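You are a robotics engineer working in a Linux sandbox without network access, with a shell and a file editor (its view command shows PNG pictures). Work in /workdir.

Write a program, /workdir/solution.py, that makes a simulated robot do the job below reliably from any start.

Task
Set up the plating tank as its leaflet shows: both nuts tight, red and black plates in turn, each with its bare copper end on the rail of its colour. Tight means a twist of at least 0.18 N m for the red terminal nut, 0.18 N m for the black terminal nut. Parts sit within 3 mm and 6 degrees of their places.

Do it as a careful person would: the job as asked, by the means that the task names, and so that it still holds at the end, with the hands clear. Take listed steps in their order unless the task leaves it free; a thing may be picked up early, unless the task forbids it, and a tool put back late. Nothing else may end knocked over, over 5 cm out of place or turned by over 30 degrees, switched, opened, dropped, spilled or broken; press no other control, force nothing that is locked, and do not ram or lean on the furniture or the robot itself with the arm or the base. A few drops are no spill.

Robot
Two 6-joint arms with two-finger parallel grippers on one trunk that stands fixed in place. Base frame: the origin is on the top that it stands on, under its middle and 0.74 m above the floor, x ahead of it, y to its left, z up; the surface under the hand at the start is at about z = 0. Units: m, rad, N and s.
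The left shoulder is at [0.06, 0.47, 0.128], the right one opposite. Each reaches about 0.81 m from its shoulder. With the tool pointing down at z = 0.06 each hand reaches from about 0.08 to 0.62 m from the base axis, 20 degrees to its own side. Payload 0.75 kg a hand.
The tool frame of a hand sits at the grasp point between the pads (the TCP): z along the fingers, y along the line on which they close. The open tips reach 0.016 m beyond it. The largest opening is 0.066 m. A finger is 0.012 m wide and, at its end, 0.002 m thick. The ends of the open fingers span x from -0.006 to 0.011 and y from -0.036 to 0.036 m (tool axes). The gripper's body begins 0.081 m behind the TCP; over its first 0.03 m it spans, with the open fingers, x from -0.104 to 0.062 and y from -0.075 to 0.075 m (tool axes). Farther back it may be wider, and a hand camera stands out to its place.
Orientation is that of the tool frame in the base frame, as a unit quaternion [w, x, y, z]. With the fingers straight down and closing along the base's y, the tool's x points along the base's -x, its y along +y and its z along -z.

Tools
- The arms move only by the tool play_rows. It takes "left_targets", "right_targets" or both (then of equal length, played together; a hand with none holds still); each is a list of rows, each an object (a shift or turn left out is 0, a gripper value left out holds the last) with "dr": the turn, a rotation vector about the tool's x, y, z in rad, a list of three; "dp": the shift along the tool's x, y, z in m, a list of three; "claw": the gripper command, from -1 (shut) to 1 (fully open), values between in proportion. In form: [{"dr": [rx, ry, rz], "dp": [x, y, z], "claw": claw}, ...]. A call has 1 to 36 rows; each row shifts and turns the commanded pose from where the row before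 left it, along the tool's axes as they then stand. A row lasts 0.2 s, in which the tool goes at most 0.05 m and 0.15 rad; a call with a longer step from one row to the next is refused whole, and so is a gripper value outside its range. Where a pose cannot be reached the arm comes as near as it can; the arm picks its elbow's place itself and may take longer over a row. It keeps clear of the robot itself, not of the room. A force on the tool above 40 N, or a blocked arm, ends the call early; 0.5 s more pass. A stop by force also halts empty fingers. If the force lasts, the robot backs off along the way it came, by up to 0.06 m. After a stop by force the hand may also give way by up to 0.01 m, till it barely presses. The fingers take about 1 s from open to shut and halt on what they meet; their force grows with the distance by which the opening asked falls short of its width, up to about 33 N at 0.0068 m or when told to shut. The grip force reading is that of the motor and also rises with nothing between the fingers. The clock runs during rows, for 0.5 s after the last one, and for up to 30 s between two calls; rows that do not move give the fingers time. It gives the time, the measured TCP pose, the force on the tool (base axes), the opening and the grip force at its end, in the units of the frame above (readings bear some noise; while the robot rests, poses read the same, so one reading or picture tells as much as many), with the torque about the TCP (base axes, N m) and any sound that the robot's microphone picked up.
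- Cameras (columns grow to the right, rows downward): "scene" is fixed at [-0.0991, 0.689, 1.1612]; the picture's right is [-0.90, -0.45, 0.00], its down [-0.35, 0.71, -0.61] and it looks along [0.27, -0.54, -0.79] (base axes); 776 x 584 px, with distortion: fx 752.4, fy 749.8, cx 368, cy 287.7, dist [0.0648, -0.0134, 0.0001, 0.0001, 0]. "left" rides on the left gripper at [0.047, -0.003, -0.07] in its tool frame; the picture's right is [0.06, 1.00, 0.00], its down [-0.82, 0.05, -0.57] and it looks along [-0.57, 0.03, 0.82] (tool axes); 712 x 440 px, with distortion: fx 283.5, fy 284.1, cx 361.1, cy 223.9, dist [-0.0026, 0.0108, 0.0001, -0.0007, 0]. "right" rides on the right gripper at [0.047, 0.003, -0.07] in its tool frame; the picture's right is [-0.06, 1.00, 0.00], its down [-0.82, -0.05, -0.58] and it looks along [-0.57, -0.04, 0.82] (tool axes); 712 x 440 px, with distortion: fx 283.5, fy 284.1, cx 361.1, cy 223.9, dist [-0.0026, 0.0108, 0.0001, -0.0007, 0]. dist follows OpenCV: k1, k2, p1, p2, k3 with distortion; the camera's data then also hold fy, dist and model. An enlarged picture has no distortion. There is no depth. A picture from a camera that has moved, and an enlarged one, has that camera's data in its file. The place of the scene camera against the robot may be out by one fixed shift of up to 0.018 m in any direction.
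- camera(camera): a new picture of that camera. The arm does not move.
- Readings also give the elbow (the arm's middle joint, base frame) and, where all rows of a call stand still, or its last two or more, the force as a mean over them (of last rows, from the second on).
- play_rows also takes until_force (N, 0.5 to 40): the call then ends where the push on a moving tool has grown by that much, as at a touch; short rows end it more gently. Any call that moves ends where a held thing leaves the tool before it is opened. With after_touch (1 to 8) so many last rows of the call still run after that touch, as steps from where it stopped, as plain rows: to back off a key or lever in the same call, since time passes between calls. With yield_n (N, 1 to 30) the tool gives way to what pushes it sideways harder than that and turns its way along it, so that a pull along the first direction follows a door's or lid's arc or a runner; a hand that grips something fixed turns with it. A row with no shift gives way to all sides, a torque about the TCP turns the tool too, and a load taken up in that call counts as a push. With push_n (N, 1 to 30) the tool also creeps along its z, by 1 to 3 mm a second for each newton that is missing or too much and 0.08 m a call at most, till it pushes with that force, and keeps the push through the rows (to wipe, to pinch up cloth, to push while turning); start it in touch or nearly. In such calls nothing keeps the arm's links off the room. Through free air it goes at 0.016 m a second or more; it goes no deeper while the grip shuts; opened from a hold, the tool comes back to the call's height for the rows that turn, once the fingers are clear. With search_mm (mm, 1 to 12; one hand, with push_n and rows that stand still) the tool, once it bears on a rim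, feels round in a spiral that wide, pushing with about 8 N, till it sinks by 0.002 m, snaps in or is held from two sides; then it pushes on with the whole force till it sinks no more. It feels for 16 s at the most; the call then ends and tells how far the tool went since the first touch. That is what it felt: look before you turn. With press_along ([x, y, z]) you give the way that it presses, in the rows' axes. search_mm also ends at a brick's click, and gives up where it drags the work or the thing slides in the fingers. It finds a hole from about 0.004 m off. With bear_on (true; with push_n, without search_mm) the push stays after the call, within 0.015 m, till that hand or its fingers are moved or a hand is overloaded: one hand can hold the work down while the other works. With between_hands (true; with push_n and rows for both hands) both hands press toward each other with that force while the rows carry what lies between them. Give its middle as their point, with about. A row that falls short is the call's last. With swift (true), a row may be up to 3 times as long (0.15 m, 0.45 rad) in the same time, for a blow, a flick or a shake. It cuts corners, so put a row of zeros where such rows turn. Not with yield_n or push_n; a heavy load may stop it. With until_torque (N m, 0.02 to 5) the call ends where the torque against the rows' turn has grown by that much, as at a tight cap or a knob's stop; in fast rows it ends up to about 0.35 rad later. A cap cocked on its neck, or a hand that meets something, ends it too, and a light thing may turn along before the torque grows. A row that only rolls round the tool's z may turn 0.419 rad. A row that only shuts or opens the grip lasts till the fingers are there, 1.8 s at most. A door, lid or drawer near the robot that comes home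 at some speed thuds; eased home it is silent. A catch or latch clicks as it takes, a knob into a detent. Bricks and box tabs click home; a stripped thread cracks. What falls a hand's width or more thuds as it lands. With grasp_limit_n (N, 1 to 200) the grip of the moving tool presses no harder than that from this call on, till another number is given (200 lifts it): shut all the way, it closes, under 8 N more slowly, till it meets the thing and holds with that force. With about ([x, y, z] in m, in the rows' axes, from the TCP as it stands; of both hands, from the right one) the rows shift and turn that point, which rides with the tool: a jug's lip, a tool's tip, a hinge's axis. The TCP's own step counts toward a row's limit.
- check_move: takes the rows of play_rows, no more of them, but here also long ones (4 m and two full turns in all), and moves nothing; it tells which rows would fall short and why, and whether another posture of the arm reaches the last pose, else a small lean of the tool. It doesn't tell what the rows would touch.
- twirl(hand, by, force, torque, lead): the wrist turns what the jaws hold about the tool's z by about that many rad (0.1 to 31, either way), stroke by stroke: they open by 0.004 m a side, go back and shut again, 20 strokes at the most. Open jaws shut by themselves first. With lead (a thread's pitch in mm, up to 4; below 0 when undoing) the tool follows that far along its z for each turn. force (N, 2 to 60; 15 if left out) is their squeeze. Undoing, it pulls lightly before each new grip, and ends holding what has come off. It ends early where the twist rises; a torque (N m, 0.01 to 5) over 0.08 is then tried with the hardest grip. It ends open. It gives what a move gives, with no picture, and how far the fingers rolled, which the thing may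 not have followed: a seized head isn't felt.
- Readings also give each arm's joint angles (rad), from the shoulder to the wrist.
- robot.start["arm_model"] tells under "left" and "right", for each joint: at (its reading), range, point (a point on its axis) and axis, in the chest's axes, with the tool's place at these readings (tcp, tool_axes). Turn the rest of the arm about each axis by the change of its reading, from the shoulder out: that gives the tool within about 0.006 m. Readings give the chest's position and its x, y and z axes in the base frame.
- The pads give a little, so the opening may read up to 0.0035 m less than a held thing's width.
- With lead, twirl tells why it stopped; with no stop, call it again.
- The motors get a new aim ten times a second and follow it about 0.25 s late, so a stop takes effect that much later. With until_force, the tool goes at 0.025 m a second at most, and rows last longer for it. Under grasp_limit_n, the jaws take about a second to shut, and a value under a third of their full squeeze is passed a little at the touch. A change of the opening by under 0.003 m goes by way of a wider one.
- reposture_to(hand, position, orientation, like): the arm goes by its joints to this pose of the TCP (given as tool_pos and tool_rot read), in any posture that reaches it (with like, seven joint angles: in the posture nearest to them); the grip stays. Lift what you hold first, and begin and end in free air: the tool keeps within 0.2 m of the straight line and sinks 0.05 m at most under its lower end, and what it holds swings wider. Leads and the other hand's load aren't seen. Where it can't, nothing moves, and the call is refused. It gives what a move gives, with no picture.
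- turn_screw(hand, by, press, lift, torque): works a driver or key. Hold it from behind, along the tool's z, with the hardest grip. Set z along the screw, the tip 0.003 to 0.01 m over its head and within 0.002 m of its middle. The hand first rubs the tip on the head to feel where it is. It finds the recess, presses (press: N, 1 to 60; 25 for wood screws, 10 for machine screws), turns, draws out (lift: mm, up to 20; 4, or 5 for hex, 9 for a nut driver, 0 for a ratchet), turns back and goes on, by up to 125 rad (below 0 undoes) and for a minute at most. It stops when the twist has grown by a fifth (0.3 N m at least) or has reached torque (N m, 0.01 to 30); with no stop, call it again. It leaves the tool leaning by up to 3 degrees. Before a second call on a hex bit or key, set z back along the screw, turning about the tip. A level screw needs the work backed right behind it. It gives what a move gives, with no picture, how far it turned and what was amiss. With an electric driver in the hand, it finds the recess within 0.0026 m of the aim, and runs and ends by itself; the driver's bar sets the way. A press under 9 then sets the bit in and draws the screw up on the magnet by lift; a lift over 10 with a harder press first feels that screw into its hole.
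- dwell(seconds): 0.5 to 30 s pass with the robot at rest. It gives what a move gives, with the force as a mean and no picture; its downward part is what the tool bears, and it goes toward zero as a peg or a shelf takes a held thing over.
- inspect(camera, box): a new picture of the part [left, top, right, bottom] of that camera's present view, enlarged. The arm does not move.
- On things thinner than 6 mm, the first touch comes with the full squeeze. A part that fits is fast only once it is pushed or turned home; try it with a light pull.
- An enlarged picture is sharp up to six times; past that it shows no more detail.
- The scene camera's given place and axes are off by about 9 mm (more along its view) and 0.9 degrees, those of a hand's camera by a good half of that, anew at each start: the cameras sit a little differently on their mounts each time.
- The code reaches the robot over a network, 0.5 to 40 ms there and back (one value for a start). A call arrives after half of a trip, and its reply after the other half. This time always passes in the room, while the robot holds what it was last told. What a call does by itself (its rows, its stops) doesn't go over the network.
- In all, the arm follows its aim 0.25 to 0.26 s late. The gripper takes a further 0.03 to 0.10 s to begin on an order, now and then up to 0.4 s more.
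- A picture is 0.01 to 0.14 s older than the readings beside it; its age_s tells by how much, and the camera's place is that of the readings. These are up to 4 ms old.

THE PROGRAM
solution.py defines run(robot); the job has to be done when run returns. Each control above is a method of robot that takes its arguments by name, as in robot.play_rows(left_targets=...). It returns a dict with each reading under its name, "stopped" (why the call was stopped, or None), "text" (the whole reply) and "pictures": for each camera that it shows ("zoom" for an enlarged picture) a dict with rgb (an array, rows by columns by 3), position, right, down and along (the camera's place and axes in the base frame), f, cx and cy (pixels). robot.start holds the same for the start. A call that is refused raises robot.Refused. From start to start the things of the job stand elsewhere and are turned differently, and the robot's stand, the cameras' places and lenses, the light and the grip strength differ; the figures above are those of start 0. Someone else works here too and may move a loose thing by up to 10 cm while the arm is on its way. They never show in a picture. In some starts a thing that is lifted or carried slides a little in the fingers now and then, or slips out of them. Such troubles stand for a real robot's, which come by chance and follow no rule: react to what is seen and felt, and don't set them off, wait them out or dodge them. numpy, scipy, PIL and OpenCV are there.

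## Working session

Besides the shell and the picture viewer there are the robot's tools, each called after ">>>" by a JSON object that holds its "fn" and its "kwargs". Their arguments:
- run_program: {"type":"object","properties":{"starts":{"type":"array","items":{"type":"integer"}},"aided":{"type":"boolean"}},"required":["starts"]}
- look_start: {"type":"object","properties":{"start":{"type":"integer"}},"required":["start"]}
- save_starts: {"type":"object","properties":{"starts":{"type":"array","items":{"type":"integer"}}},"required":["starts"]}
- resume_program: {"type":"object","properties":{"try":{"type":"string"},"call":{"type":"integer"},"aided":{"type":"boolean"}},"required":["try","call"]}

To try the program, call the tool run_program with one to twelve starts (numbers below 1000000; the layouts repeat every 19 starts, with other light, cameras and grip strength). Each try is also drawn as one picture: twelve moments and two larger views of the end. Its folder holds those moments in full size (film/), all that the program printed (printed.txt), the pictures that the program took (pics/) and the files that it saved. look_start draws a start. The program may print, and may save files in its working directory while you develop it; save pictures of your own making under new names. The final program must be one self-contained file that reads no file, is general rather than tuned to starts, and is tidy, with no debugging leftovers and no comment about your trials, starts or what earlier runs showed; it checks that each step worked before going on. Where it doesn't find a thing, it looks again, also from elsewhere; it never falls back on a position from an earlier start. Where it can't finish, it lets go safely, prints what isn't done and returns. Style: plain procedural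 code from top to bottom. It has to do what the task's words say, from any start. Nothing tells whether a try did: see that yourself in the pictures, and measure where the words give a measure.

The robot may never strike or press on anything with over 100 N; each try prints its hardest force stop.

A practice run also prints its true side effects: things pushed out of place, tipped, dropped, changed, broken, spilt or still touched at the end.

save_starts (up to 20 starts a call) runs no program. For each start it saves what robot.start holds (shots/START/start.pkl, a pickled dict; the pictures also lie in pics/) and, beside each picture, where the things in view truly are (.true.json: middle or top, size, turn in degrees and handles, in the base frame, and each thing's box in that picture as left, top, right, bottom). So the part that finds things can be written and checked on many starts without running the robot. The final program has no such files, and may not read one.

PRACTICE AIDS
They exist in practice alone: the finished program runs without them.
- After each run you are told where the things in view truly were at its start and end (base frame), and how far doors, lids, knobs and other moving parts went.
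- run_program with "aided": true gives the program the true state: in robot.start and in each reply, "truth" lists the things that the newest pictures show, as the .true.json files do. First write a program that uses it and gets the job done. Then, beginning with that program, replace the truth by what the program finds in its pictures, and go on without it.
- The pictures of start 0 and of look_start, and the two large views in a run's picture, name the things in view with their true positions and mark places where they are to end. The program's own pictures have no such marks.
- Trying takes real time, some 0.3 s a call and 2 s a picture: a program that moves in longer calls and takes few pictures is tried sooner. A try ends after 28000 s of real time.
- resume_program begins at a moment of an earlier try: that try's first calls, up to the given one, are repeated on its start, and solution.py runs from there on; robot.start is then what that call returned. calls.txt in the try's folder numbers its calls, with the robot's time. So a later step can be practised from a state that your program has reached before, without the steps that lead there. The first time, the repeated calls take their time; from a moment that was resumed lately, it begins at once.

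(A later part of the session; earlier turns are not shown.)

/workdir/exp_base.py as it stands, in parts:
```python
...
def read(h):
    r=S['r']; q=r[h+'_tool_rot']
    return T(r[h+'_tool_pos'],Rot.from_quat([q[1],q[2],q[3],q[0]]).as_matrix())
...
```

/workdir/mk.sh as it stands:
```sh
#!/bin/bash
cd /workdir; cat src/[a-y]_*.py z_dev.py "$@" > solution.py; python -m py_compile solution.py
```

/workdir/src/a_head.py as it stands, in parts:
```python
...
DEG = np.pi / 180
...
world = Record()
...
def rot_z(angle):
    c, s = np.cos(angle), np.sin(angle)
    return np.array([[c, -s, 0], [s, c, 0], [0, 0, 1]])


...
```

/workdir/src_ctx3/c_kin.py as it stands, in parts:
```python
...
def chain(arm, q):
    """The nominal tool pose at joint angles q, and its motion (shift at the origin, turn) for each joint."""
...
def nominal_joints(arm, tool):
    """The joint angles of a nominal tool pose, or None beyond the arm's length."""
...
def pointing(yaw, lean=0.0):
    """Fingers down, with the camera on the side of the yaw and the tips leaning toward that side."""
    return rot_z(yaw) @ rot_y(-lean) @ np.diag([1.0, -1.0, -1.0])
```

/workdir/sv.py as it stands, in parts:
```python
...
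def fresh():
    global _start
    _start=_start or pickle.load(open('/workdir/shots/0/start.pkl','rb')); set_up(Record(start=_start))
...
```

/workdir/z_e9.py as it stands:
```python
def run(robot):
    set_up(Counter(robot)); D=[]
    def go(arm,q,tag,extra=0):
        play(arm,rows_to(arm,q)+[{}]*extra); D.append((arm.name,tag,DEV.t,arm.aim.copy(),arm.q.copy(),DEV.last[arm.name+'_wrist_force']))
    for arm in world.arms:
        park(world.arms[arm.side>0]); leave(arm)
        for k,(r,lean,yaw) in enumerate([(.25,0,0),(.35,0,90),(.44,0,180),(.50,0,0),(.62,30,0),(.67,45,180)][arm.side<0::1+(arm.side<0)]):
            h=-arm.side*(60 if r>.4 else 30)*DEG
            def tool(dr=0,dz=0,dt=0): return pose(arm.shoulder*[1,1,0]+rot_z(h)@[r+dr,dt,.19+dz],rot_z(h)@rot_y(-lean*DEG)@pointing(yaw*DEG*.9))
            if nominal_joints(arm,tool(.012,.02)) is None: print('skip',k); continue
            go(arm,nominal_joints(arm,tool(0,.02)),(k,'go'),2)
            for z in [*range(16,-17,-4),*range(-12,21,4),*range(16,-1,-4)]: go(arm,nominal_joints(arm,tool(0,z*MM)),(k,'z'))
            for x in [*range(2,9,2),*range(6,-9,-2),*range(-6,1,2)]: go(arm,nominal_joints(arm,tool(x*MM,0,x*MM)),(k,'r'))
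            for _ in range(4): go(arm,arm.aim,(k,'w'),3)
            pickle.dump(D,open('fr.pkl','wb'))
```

```bash
cd /workdir; cat > t20.py <<'E'
from off import *
import sv; sv.fresh(); arm=world.arms[0]
for s in (0,7):
    D=pickle.load(open(f'runs/015_start{s}/fr.pkl','rb'))
    for k in range(6):
        R=[d for d in D if d[1][0]==k]
        if not R: continue
        print('start',s,'posture',k,'q',R[0][4].round(2))
        L=np.array([(d[4]-d[3])*1000 for d in R])
        for j in ((1,2,4) if k not in (1,2) else (0,1,2,3,4,5)):
            if s==0 or j in (1,2): print('  j%d'%j,' '.join('%d'%round(x) for x in L[:24,j]),'|',' '.join('%d'%round(x) for x in L[24:40,j]) if k in (1,2,5) else '','|',' '.join('%d'%round(x) for x in L[40:,j]) if k in (1,2,5) else '')
E
python t20.py
```

```text
start 0 posture 0 q [ 0.55 -0.33  1.98 -0.    1.5  -3.06]
  j1 31 28 27 23 22 20 19 17 14 12 15 19 21 23 23 24 21 23 20 19 18 17 15 14 |  | 
  j2 -11 -11 -10 -9 -10 -13 -13 -13 -13 -11 0 9 8 6 9 8 10 10 12 -2 -5 -4 -5 -8 |  | 
  j4 0 1 2 1 2 5 4 4 5 6 -3 -5 -3 -3 -2 -4 -3 -6 -5 -1 -2 0 3 6 |  | 
start 0 posture 1 q [ 0.52 -0.02  1.67 -0.    1.51 -1.67]
  j0 -5 -6 -5 -6 -6 -6 -6 -7 -6 -6 -6 -7 -7 -7 -7 -7 -7 -7 -7 -7 -7 -7 -7 -7 | -5 -5 -3 -5 -11 -17 -16 -16 -14 -15 -15 -16 -10 -4 -4 -7 | -8 -9 -9 -9
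  j1 11 13 12 14 15 15 17 16 17 18 21 23 25 28 29 31 31 33 32 31 30 29 27 26 | 19 14 14 13 19 26 31 34 33 34 29 31 25 18 12 8 | 9 10 10 10
  j2 8 -5 -6 -8 -11 -13 -15 -14 -15 -15 -4 -5 -2 0 1 -2 4 1 3 -10 -12 -13 -11 -13 | -2 5 7 7 -1 -7 -12 -11 -12 -13 -9 -8 -1 6 10 11 | 10 9 8 8
  j3 -3 -3 -3 -3 -3 -3 -3 -3 -3 -3 -3 -3 -3 -3 -3 -3 -3 -3 -3 -3 -3 -3 -3 -3 | -3 -4 -3 -3 -3 -3 -4 -3 -3 -3 -3 -3 -3 -3 -3 -3 | -3 -3 -3 -3
  j4 5 7 6 7 10 11 11 9 11 9 4 7 4 4 4 4 3 4 6 11 7 10 10 9 | 7 5 4 5 6 6 7 6 4 4 5 2 1 0 0 0 | 0 0 0 0
  j5 56 56 56 56 56 56 56 56 56 56 56 56 56 56 56 56 56 56 56 56 58 58 56 58 | 64 62 64 62 56 50 53 54 55 54 54 53 59 65 66 61 | 61 61 61 61
start 0 posture 2 q [ 1.01  0.34  1.2  -0.    1.63 -0.28]
  j0 -33 -33 -33 -33 -33 -33 -33 -33 -33 -33 -33 -33 -33 -32 -33 -33 -33 -33 -33 -33 -33 -33 -33 -33 | -28 -24 -23 -24 -28 -34 -38 -37 -37 -37 -36 -37 -32 -27 -26 -24 | -24 -24 -24 -25
  j1 57 57 58 58 58 58 57 57 57 57 58 59 61 61 61 62 62 62 61 61 62 62 62 62 | 55 53 55 56 64 71 78 80 82 81 82 83 76 69 62 55 | 56 56 56 56
  j2 -59 -73 -69 -73 -70 -64 -66 -70 -76 -75 -62 -60 -58 -52 -53 -54 -59 -60 -58 -74 -73 -68 -68 -66 | -55 -52 -54 -59 -69 -69 -67 -68 -73 -71 -74 -76 -65 -55 -56 -52 | -54 -55 -56 -56
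  j3 -2 -2 -2 -2 -2 -2 -2 -2 -2 -2 -2 -2 -2 -2 -2 -2 -2 -2 -2 -2 -2 -2 -2 -2 | -2 -2 -2 -2 -2 -2 -2 -2 -2 -2 -2 -2 -2 -2 -2 -2 | -2 -2 -2 -2
  j4 29 33 32 33 30 28 28 31 33 33 28 29 26 26 25 25 28 28 28 33 32 29 29 30 | 26 26 27 28 28 29 29 28 30 30 31 30 27 24 26 24 | 26 26 26 26
  j5 31 31 31 31 31 31 31 31 31 31 31 31 31 31 31 31 31 31 31 31 31 31 31 31 | 36 40 42 41 37 32 28 30 29 29 28 29 33 38 39 40 | 40 40 40 40
start 0 posture 3 q [ 1.01  0.62  0.75 -0.    1.8   3.05]
  j1 76 79 82 83 85 84 80 78 79 80 78 77 73 71 68 66 71 69 65 68 72 74 76 77 |  | 
  j2 -101 -91 -94 -79 -77 -79 -66 -67 -75 -80 -66 -68 -67 -62 -56 -65 -84 -77 -69 -83 -75 -71 -75 -75 |  | 
  j4 46 39 41 30 30 31 22 25 29 31 26 30 34 23 20 24 40 33 31 36 33 29 30 31 |  | 
start 0 posture 4 q [1.01 0.69 0.72 0.04 1.24 3.06]
  j1 65 81 99 110 129 130 131 138 139 152 151 152 147 145 142 138 123 103 87 90 100 117 126 127 |  | 
  j2 -72 -96 -133 -146 -174 -166 -168 -188 -183 -217 -199 -216 -167 -152 -147 -168 -132 -101 -63 -99 -106 -130 -161 -164 |  | 
  j4 34 46 63 67 78 70 71 75 73 95 92 98 67 59 58 79 61 45 24 43 35 49 62 63 |  | 
start 0 posture 5 q [ 1.01  0.77  0.69  0.07  0.92 -0.39]
  j1 121 122 123 124 124 123 122 122 121 120 120 121 121 122 122 123 123 122 121 121 122 122 123 122 | 113 110 116 115 127 135 135 134 133 129 133 130 121 112 104 103 | 104 105 105 106
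  j2 -161 -166 -160 -167 -164 -156 -157 -148 -137 -141 -131 -127 -129 -135 -137 -142 -153 -147 -143 -151 -150 -149 -153 -148 | -144 -140 -150 -151 -161 -155 -140 -138 -136 -131 -137 -130 -122 -129 -130 -129 | -130 -131 -133 -134
  j4 68 69 67 74 69 67 68 64 58 61 58 53 54 56 58 58 66 62 60 62 63 65 64 63 | 63 60 66 67 69 66 58 55 54 54 55 50 50 55 56 55 | 57 57 58 59
start 7 posture 0 q [ 0.51 -0.34  1.99 -0.    1.51 -3.05]
  j1 19 17 16 14 13 11 11 12 12 10 12 15 16 18 19 21 22 24 23 21 20 19 17 15 |  | 
  j2 -9 -13 -13 -13 -13 -8 -10 -12 -13 -10 1 3 6 9 4 7 8 4 7 -6 -11 -12 -14 -12 |  | 
start 7 posture 1 q [ 0.5  -0.02  1.67 -0.01  1.51 -1.67]
  j1 10 10 10 10 12 12 11 10 9 9 10 13 15 17 18 19 20 22 22 21 20 19 17 16 | 12 13 11 11 19 25 29 27 27 29 29 28 20 14 7 11 | 11 11 12 12
  j2 1 -12 -14 -11 -11 -9 -8 -11 -8 -6 6 10 8 8 8 9 12 11 10 -3 -10 -13 -14 -15 | -7 1 3 2 -7 -15 -7 -8 -9 -9 -9 -8 1 7 8 2 | 0 -1 -2 -2
start 7 posture 2 q [ 0.99  0.34  1.19  0.    1.64 -0.28]
  j1 60 61 62 62 62 62 62 60 60 59 60 60 62 62 63 63 62 62 61 62 63 62 63 63 | 55 50 52 53 61 70 76 75 74 76 80 78 70 63 55 49 | 50 51 51 52
  j2 -68 -77 -76 -74 -69 -71 -69 -65 -67 -71 -59 -57 -63 -65 -62 -59 -55 -52 -55 -69 -63 -69 -65 -66 | -55 -52 -53 -57 -69 -69 -68 -68 -66 -68 -74 -69 -58 -48 -52 -53 | -53 -56 -56 -56
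start 7 posture 3 q [ 0.99  0.61  0.75 -0.    1.81  3.06]
  j1 75 80 82 77 80 82 78 78 79 80 78 77 73 70 67 64 70 74 73 77 80 78 81 82 |  | 
  j2 -101 -105 -78 -65 -71 -74 -67 -78 -83 -78 -64 -64 -75 -72 -79 -65 -88 -96 -100 -112 -88 -78 -78 -84 |  | 
start 7 posture 4 q [0.99 0.7  0.7  0.04 1.25 3.06]
  j1 72 81 102 109 123 126 129 134 136 143 140 140 128 126 123 119 111 93 84 80 93 107 126 128 |  | 
  j2 -88 -106 -131 -157 -176 -174 -166 -200 -196 -207 -190 -191 -154 -142 -153 -154 -126 -104 -80 -104 -126 -150 -171 -165 |  | 
start 7 posture 5 q [ 1.    0.76  0.68  0.06  0.95 -0.4 ]
  j1 112 114 115 118 119 119 120 120 119 118 118 118 118 117 117 115 114 112 116 119 121 123 123 124 | 113 103 102 109 122 133 136 135 135 127 127 119 108 98 96 101 | 102 102 102 103
  j2 -164 -172 -180 -175 -155 -159 -160 -153 -153 -149 -143 -142 -145 -150 -148 -168 -165 -164 -174 -176 -178 -164 -157 -153 | -138 -140 -148 -164 -179 -183 -169 -164 -167 -156 -155 -141 -138 -135 -140 -149 | -150 -150 -151 -151
```

```bash
cd /workdir; python - <<'E'
def sub(f,a,b,n=1):
    s=open(f).read(); assert a in s,(f,a); open(f,'w').write(s.replace(a,b) if n==0 else s.replace(a,b,n))
sub('z_e9.py',"(.25,0,0),(.35,0,90),(.44,0,180),(.50,0,0),(.62,30,0),(.67,45,180)][arm.side<0::1+(arm.side<0)]):","(.25,0,180),(.35,0,90),(.44,0,180),(.50,0,-100),(.517,0,180),(.67,45,180)][arm.side<0::1+(arm.side<0)]):")
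sub('z_e9.py',"pointing(yaw*DEG*.9)","pointing(yaw*DEG)")
sub('z_e9.py',"if nominal_joints(arm,tool(.012,.02)) is None","if nominal_joints(arm,tool(.0,.02)) is None")
sub('z_e9.py',".19+dz",".175+dz")
sub('t20.py',"runs/015_","runs/016_")
E
./mk.sh z_e9.py; cat > t20.py <<'E'
from off import *
for s in (7,):
  D=pickle.load(open(f'runs/016_start{s}/fr.pkl','rb'))
  for name in ('left','right'):
    for k in range(6):
        R=[d for d in D if d[1][0]==k and d[0]==name]
        if not R: continue
        print(name,'posture',k,'q',R[0][4].round(2))
        L=np.array([(d[4]-d[3])*1000 for d in R])
        for j in ((0,1,2,4) if k in (0,5) else (1,2,4)):
            print('  j%d'%j,' '.join('%d'%round(x) for x in L[:24,j]),'|',' '.join('%d'%round(x) for x in L[24:40,j]),'|',' '.join('%d'%round(x) for x in L[40:,j]))
E
```

```text
(no output)
```

>>> {"fn": "run_program", "kwargs": {"starts": [7]}}

```text
start 7: the program ran to its end; ended at 341 s after 402 calls; force stops 0; side effects: none; picture: runs/016_start7/film.png
truly, at the start (base frame, m): plating tank middle [0.3, -0.104, 0.054], turned -88.0 degrees; air sparger middle [0.319, 0.167, 0.069], turned 0.0 degrees; red bus rail middle [0.44, 0.316, 0.012], turned 10.0 degrees; black bus rail middle [0.447, 0.108, 0.015], turned 97.0 degrees; anode plate middle [0.326, -0.283, 0.062], turned -89.0 degrees; cathode plate middle [0.328, -0.411, 0.062], turned -89.0 degrees; anode plate middle [0.327, -0.315, 0.062], turned -89.0 degrees; cathode plate middle [0.329, -0.443, 0.062], turned -89.0 degrees; anode plate middle [0.327, -0.347, 0.062], turned -89.0 degrees; cathode plate middle [0.329, -0.475, 0.062], turned -89.0 degrees; anode plate middle [0.328, -0.379, 0.062], turned -89.0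 degrees; immersion heater middle [0.395, 0.095, 0.053], turned -90.0 degrees; stem thermometer middle [0.34, 0.095, 0.053], turned -90.0 degrees; reference probe middle [0.29, 0.095, 0.053], turned -90.0 degrees; red terminal nut middle [0.514, 0.254, 0.009], turned -169.0 degrees; black terminal nut middle [0.446, -0.117, 0.009], turned 48.0 degrees
truly, at the end (base frame, m): plating tank middle [0.3, -0.104, 0.054], turned -88.0 degrees; air sparger middle [0.319, 0.167, 0.069], turned 0.0 degrees; red bus rail middle [0.44, 0.316, 0.012], turned 10.0 degrees; black bus rail middle [0.447, 0.108, 0.015], turned 97.0 degrees; anode plate middle [0.326, -0.283, 0.062], turned -89.0 degrees; cathode plate middle [0.328, -0.411, 0.062], turned -89.0 degrees; anode plate middle [0.327, -0.315, 0.062], turned -89.0 degrees; cathode plate middle [0.329, -0.443, 0.062], turned -89.0 degrees; anode plate middle [0.327, -0.347, 0.062], turned -89.0 degrees; cathode plate middle [0.329, -0.475, 0.062], turned -89.0 degrees; anode plate middle [0.328, -0.379, 0.062], turned -89.0 degrees; immersion heater middle [0.395, 0.095, 0.053], turned -90.0 degrees; stem thermometer middle [0.34, 0.095, 0.053], turned -90.0 degrees; reference probe middle [0.29, 0.095, 0.053], turned -90.0 degrees; red terminal nut middle [0.514, 0.254, 0.009], turned -169.0 degrees; rail board middle [0.355, 0.185, 0.024], turned -90.0 degrees
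```

```bash
cd /workdir; python t20.py
```

```text
left posture 0 q [ 0.52 -0.34  2.04  0.    1.46  0.01]
  j0 1 1 2 1 1 1 1 1 0 1 1 1 1 1 1 1 1 1 0 1 0 0 1 0 | 2 7 4 6 -1 -5 -6 -9 -8 -7 -9 -7 1 6 7 7 | 6 6 7 6
  j1 9 7 5 4 1 2 2 5 6 3 6 9 12 14 15 15 17 16 14 13 10 9 6 4 | 1 0 0 -4 3 10 15 17 15 14 14 15 8 2 0 -1 | -1 -1 0 -1
  j2 2 -2 -2 -1 2 3 4 0 2 5 16 15 19 21 20 21 22 19 22 9 4 3 3 1 | 6 13 17 21 15 9 2 3 3 2 3 3 9 14 19 18 | 18 18 17 17
  j4 8 10 9 7 3 2 1 2 0 2 -1 2 -2 -5 -4 -5 -8 -4 -6 0 0 0 3 5 | 3 3 4 4 1 0 0 -1 -2 0 -2 -2 0 1 1 2 | 1 1 1 0
left posture 1 q [ 0.52 -0.02  1.73 -0.    1.45 -1.56]
  j1 3 4 8 7 7 5 6 7 5 2 6 8 11 13 16 17 20 21 21 20 18 15 14 11 | 5 8 7 8 15 21 26 24 23 22 23 21 15 8 2 3 | 3 3 3 3
  j2 20 8 2 2 2 3 1 1 4 5 16 23 25 22 19 20 21 26 26 15 8 4 3 4 | 11 14 15 14 6 0 2 0 4 4 1 6 14 18 23 20 | 19 19 18 18
  j4 -7 0 -1 1 1 0 -1 -3 -1 0 -7 -8 -7 -7 -8 -8 -10 -11 -12 -7 -2 -2 1 1 | 0 -2 -3 -2 -1 1 0 1 0 1 1 -1 -2 -3 -4 -4 | -2 -2 -2 -2
left posture 2 q [ 1.04  0.29  1.33 -0.    1.55 -0.  ]
  j1 7 8 10 10 9 10 9 9 7 5 8 10 12 13 14 15 16 17 16 16 16 15 14 14 | 7 3 3 4 12 20 27 31 29 29 28 30 23 16 8 4 | 4 5 5 6
  j2 18 5 0 4 0 0 5 1 5 7 18 11 15 12 10 13 9 12 21 10 -1 4 10 1 | 12 23 21 21 8 0 3 4 4 4 5 0 11 18 20 20 | 19 17 17 16
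  j4 -5 0 0 0 2 0 -1 0 0 -3 -6 -2 -3 0 -2 -3 -1 -3 -6 -4 1 1 -5 -1 | -4 -7 -3 -5 0 1 -1 -2 -1 -1 -1 2 -1 -4 -4 -3 | -3 -3 -3 -2
left posture 3 q [1.05 0.54 0.93 0.   1.7  1.39]
  j1 12 14 17 19 20 21 22 24 24 24 24 23 21 21 19 17 16 13 11 13 16 17 20 21 | 11 2 4 2 13 22 31 33 33 35 33 38 27 18 9 8 | 9 10 10 11
  j2 10 -1 -2 0 4 9 9 10 8 6 20 17 16 15 11 6 19 16 22 5 0 7 1 11 | 20 30 23 28 10 4 5 5 5 1 4 -3 15 16 14 19 | 17 16 16 14
  j4 1 1 2 0 0 -4 -2 -5 -5 -2 -6 -6 -3 -3 -2 0 -5 -3 -7 -2 0 -4 -1 -7 | -6 -12 -8 -9 -2 -2 -2 -2 -1 -1 0 2 -6 -5 -4 -7 | -7 -6 -6 -6
left posture 4 q [ 1.05  0.64  0.77 -0.    1.76  0.01]
  j1 16 21 26 29 33 36 38 40 37 30 27 26 23 20 17 14 14 16 14 19 24 27 31 33 | 22 11 14 13 25 37 38 35 37 38 36 36 26 14 9 10 | 11 11 12 12
  j2 7 2 1 -5 2 1 0 -5 -1 14 23 28 28 19 12 8 9 7 8 -1 -10 -2 0 -2 | 16 13 11 11 -3 1 1 5 2 4 4 5 22 22 19 15 | 14 14 12 12
  j4 3 2 2 5 5 2 5 8 6 -2 -2 -4 -6 -2 1 1 1 2 3 6 10 6 5 4 | -2 1 0 0 4 4 5 0 1 1 0 -1 -7 -4 -2 0 | 0 0 0 0
left posture 5 q [ 1.05  0.66  0.9  -0.01  0.82  0.01]
  j0 4 4 4 4 4 4 4 4 3 4 3 3 3 3 3 3 3 3 4 3 3 3 3 3 | 6 6 6 6 1 -2 -4 -5 -4 -3 -3 -3 1 6 5 5 | 5 5 5 5
  j1 15 16 16 17 17 16 16 14 13 12 14 15 16 17 18 18 17 18 17 17 17 18 17 16 | 8 7 5 4 14 25 35 38 39 38 41 38 29 19 10 6 | 6 7 7 7
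  j2 -1 -5 -1 8 7 11 7 1 2 6 17 19 20 24 25 19 21 22 28 13 7 7 1 8 | 21 24 26 30 10 9 13 10 9 9 5 7 23 23 25 24 | 24 23 22 22
  j4 15 11 11 6 9 5 7 11 9 9 4 3 1 -1 -3 1 -2 -1 -4 4 6 4 8 5 | 0 -2 -1 -5 4 3 -1 2 3 3 4 4 -2 -1 -1 -1 | -1 -1 -1 0
right posture 0 q [ 0.51 -0.02  1.71  0.    1.45  1.56]
  j0 -10 -9 -9 -9 -9 -8 -6 -6 -4 -4 -4 -2 -2 -1 -1 -1 -1 -1 -1 -1 -1 -2 -2 -2 | -8 -8 -7 -5 0 6 4 5 4 2 2 3 -4 -6 -5 -8 | -7 -7 -6 -6
  j1 10 12 10 8 7 6 3 3 2 2 5 8 11 13 16 17 19 21 22 20 18 17 14 12 | 6 3 4 5 15 21 21 22 23 25 23 22 15 9 4 4 | 5 6 6 6
  j2 -2 -4 -1 0 1 4 3 4 4 7 18 22 22 19 19 19 17 19 20 8 -2 -4 -4 -6 | 1 9 16 19 7 -1 -1 2 -1 -1 0 0 7 15 16 19 | 18 17 16 16
  j4 -2 1 1 2 2 1 2 0 1 -1 -4 -4 -4 -2 -2 -2 -1 -2 -3 3 4 6 6 7 | 5 5 2 1 2 3 4 1 3 1 2 3 1 0 1 2 | 2 1 1 0
right posture 1 q [ 1.05  0.54  0.93 -0.    1.7  -1.39]
  j1 11 14 16 17 18 20 20 21 21 21 21 21 20 19 19 17 16 14 12 14 16 18 19 20 | 15 17 16 12 22 32 40 36 38 39 39 37 28 20 10 6 | 6 6 7 7
  j2 11 -6 -3 -3 -11 -3 -7 -1 -2 -3 12 18 24 15 14 16 8 17 14 -1 0 -6 -6 -13 | 2 0 4 11 -5 -11 -8 -4 -3 -6 -10 -9 6 19 21 22 | 21 20 19 19
  j4 5 7 8 4 10 4 7 4 5 6 3 -1 -4 0 3 2 6 1 2 5 6 8 8 12 | 8 9 7 5 7 9 9 7 4 6 9 9 3 0 1 0 | -1 0 -1 -1
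right posture 2 q [ 1.04  0.66  0.92  0.01  0.8  -0.01]
  j1 8 11 11 10 11 10 11 15 14 12 14 15 17 18 18 20 19 20 19 20 20 20 19 18 | 11 7 7 5 16 25 34 40 40 40 43 39 29 21 12 6 | 6 7 7 8
  j2 20 7 7 1 0 8 -1 -7 -1 -2 10 20 29 27 27 32 25 19 25 11 -1 5 5 4 | 20 24 26 30 12 -3 -6 -1 2 0 -4 0 16 23 27 22 | 21 20 18 18
  j4 -1 6 4 9 7 4 9 11 10 10 5 -1 -3 -1 0 -5 -3 -1 -2 6 8 6 5 6 | 1 0 -1 -3 5 10 11 8 7 8 9 7 1 4 0 5 | 5 5 5 5
```

```bash
cd /workdir; cat > t21.py <<'E'
from off import *
import sv; sv.fresh()
D=pickle.load(open('runs/016_start7/fr.pkl','rb'))
for name in ('left',):
  arm=world.arms[name=='right']
  for k in range(6):
    R=[d for d in D if d[1][0]==k and d[0]==name]
    X=np.array([chain(arm,d[3])[0][:3,3]-chain(arm,d[4])[0][:3,3] for d in R])*1000; F=np.array([d[5] for d in R])
    h=R[0][4][0]*-arm.side; X=X@rot_z(h); F=F@rot_z(h); L=np.array([d[3]-d[4] for d in R])*1000
    A=np.linalg.lstsq(np.c_[X,np.ones(len(X))],F,rcond=None)[0]
    print(k,'K',A[:3].T.round(2).tolist(),'Fstd',F.std(0).round(1),'res',(F-np.c_[X,np.ones(len(X))]@A).std(0).round(1))
E
python t21.py
```

```text
0 K [[-1.49, -1.22, 0.29], [0.04, -0.82, -0.05], [-0.76, 0.25, -0.74]] Fstd [3.9 1.  3. ] res [1.5 0.6 0.7]
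1 K [[-2.11, -1.08, 0.47], [0.07, -0.49, -0.0], [-0.95, -0.12, -0.45]] Fstd [5.3 0.8 2.8] res [2.3 0.6 0.9]
2 K [[-5.46, 1.25, 0.66], [-0.04, -0.31, 0.02], [-2.05, 0.57, -0.37]] Fstd [7.5 0.7 2.8] res [3.1 0.4 1.2]
3 K [[-7.91, 0.99, 1.4], [-0.11, -0.1, 0.07], [-3.06, 0.56, 0.05]] Fstd [10.7  0.7  3.4] res [4.4 0.6 1.7]
4 K [[-6.74, 0.73, 2.21], [0.05, -0.29, -0.02], [-2.52, 0.34, 0.32]] Fstd [13.8  0.7  3.7] res [4.4 0.6 1.5]
5 K [[-6.06, -2.75, -0.05], [0.05, -0.47, -0.06], [-1.58, -0.5, -0.32]] Fstd [11.5  0.7  2.6] res [4.1 0.4 1. ]
```

```bash
cd /workdir; export OMP_NUM_THREADS=1; f(){ sed -n "/$2/,/$3/p" runs/013_start$1/debug.txt | grep -v '^follow\|^settle' | cut -c1-150; }; f 1 '===== sparger' '===== red rail' | sed -n '/gripped/,$p'; f 5 '===== sparger' '===== red rail' | sed -n '/gripped/,$p' | grep -v lower;  tail -n 8 runs/013_start5/debug.txt| grep -v ^follow; tail -n 7 runs/013_start1/debug.txt
```

```text
gripped sparger 12.4 14.0 [-0.6  0.4  0.9 -0.6 -3.1  2.9]
view 15 left call 57 [181.4 271.7 264.7]
track sparger left 0.92 0.28 0.29 [ 1. -1.  1.  1. -8. -9.] [ 4.  5.  4. 23. 36. 32.]
view 16 left call 60 [365.3 -77.8 258.1]
track sparger left 0.9 0.23 0.21 [ 0.  0. -0.  1. -0. -1.] [ 2.  2.  2.  8. 15. 10.]
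track tank left 0.99 0.38 3.09 [-1.  0.  2.  0. -2.  1.] [1. 2. 2. 5. 6. 5.]
view 17 left call 69 [366.9 -75.1 219. ]
track sparger left 0.89 0.16 0.18 [-1.  0. -0.  1.  4. -0.] [ 2.  2.  2.  8. 17. 10.]
track sparger left 0.88 0.2 1.04 [  7.  -1.   5.   6. -62. -11.] [ 8. 10.  7. 41. 71. 60.]
track tank left 0.98 0.39 1.68 [ 0. -0. -0.  1. -4.  1.] [1. 1. 1. 4. 4. 4.]
line_up sparger 88.0 9.44
view 18 left call 74 [367.1 -76.4 216.1]
track sparger left 0.87 0.21 0.48 [ 0. -0. -1.  1. -1.  1.] [ 2.  2.  2.  8. 14. 11.]
track tank left 0.95 0.28 0.43 [ 0.  0. -0.  1. -1.  1.] [1. 1. 1. 4. 4. 3.]
line_up sparger 88.0 0.99
view 19 left call 82 [366.8 -77.4 215.2]
track sparger left 0.88 0.21 0.22 [ 0. -0. -0.  1. -0.  1.] [ 2.  2.  1.  7. 13. 10.]
track tank left 0.96 0.28 0.69 [ 0.  0. -0.  1. -1.  1.] [1. 1. 1. 4. 4. 3.]
line_up sparger 88.0 1.3
view 20 left call 88 [366.5 -76.4 217.4]
track sparger left 0.84 0.2 0.11 [ 0. -0. -0.  1. -2. -0.] [ 1.  2.  1.  7. 12. 10.]
track tank left 0.95 0.31 0.34 [-0.  0.  0.  1. -2.  0.] [1. 1. 1. 4. 3. 3.]
line_up sparger 88.0 1.06
lower 87.62 [ 0.9 -1.5  1.7]
lower 83.24 [ 0.  -1.7  0.3]
lower 78.86 [-0.3 -0.8  4.3]
left sparger 79.12 [-3.  -0.  78.  -1.8 16.7  0.5]
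view 21 left call 96 [367.6 -77.6 270.8]
track tank left 0.99 0.58 0.49 [ 0. -0. -0.  0. -1.  2.] [1. 1. 1. 4. 4. 4.]
track sparger left 0.49 0.27 19.29 [ -1.  -2.  -2. -11.  97.   7.] [ 1.  1.  1. 27. 27. 27.]
placed sparger 80.55 6.41 [ -3.7  -1.2  76.4 -12.3 111.    6.8]
===== red rail call 97 t 193.2 cpu 22.24
gripped sparger 12.7 14.0 [ 0.4 -0.2  1.4  5.7  3.1  0.5]
view 15 left call 58 [226.1 410.5 265.2]
track sparger left 0.94 0.95 1.1 [ 1.  0.  1. -6. -1. -1.] [ 1.  5.  2. 37. 12. 36.]
view 16 left call 61 [276.6 117.9 259.6]
track sparger left 0.52 0.38 8.32 [ -0.  -1.   1. -20.  -7.   3.] [ 1.  2.  1. 12.  4. 12.]
track tank left 0.72 0.94 0.71 [ 0. -0.  0.  1.  1.  2.] [1. 1. 1. 5. 5. 5.]
view 17 left call 68 [275.7 119.8 213.1]
track sparger left 0.54 0.4 2.2 [ -0.  -0.  -0. -11.  -1.   6.] [ 1.  2.  1. 12.  4. 11.]
track tank left 0.8 0.95 0.84 [ 0. -0. -0.  2.  2.  0.] [1. 1. 1. 4. 4. 4.]
line_up sparger 88.0 1.23
view 18 left call 70 [275.2 120.3 213.3]
track sparger left 0.58 0.42 0.83 [-0.  0. -0. -2.  1.  1.] [ 1.  2.  1. 12.  4. 11.]
track tank left 0.79 0.94 0.54 [-0. -0.  0.  2.  1.  1.] [1. 1. 1. 3. 3. 3.]
line_up sparger 88.0 0.78
left sparger 83.27 [-1.8  0.9 82.5  8.7  9.   1.2]
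view 19 left call 77 [274.7 122.5 273.5]
track tank left 0.96 1.22 0.54 [ 0.  0. -0.  1.  0. -1.] [1. 1. 1. 4. 4. 4.]
track sparger left 0.63 0.51 2.14 [ 1. -1. -1.  1.  7.  0.] [ 1.  1.  1. 27. 27. 27.]
placed sparger 82.5 1.05 [-0.9  0.2 81.9  9.5 15.5  1.7]
===== red rail call 78 t 185.6 cpu 28.27
gripped black rail 38.6 38.8 [-0.5 -0.2  0.   2.5  1.9 -1.7]
view 31 left call 139 [338.9 500.8 171.5]
track black rail left 0.52 0.38 0.1 [ 0. -0. -0.  6. -2. -1.] [ 1.  2.  2. 37. 11. 11.]
track black rail left 0.52 0.38 0.05 [ 0. -0. -0.  6. -2. -1.] [ 1.  3.  3. 79. 13. 13.]
track black rail left 0.53 0.39 0.01 [ 0. -0. -0.  8. -2. -1.] [  1.   7.   7. 275.  29.  29.]
TROUBLE black rail the black rail does not show in the fingers as it should
follow left [ 1.  -1.1  4.9 -1.1  2.2 -5.6] [ 1.  1. -1. -1. -1.  1.] [ -0.2 -18.8  -9.2   2.3  -0.1  -2.6]
view 35 left call 159 [362.3  53.2 169.3]
track black rail left 0.75 0.36 0.13 [-0. -0.  0.  1.  2. -0.] [ 1.  0.  1.  8. 12.  3.]
track tank left 0.51 0.17 0.67 [ 0.  1. -1.  1. -3.  0.] [1. 1. 1. 4. 5. 4.]
track tank left 0.51 0.17 0.29 [ 0.  1. -1.  1. -2.  1.] [2. 2. 2. 6. 7. 7.]
track tank left 0.5 0.16 0.06 [ 1.  1. -1.  1. -2.  2.] [ 6.  6.  6. 17. 17. 17.]
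TROUBLE black rail the tank is not where it was
```

```bash
cd /workdir; export OMP_NUM_THREADS=1; python sv.py runs/013_start1 15 20 21 35 runs/013_start5 18 19 31 24
```

```text
(no output)
```

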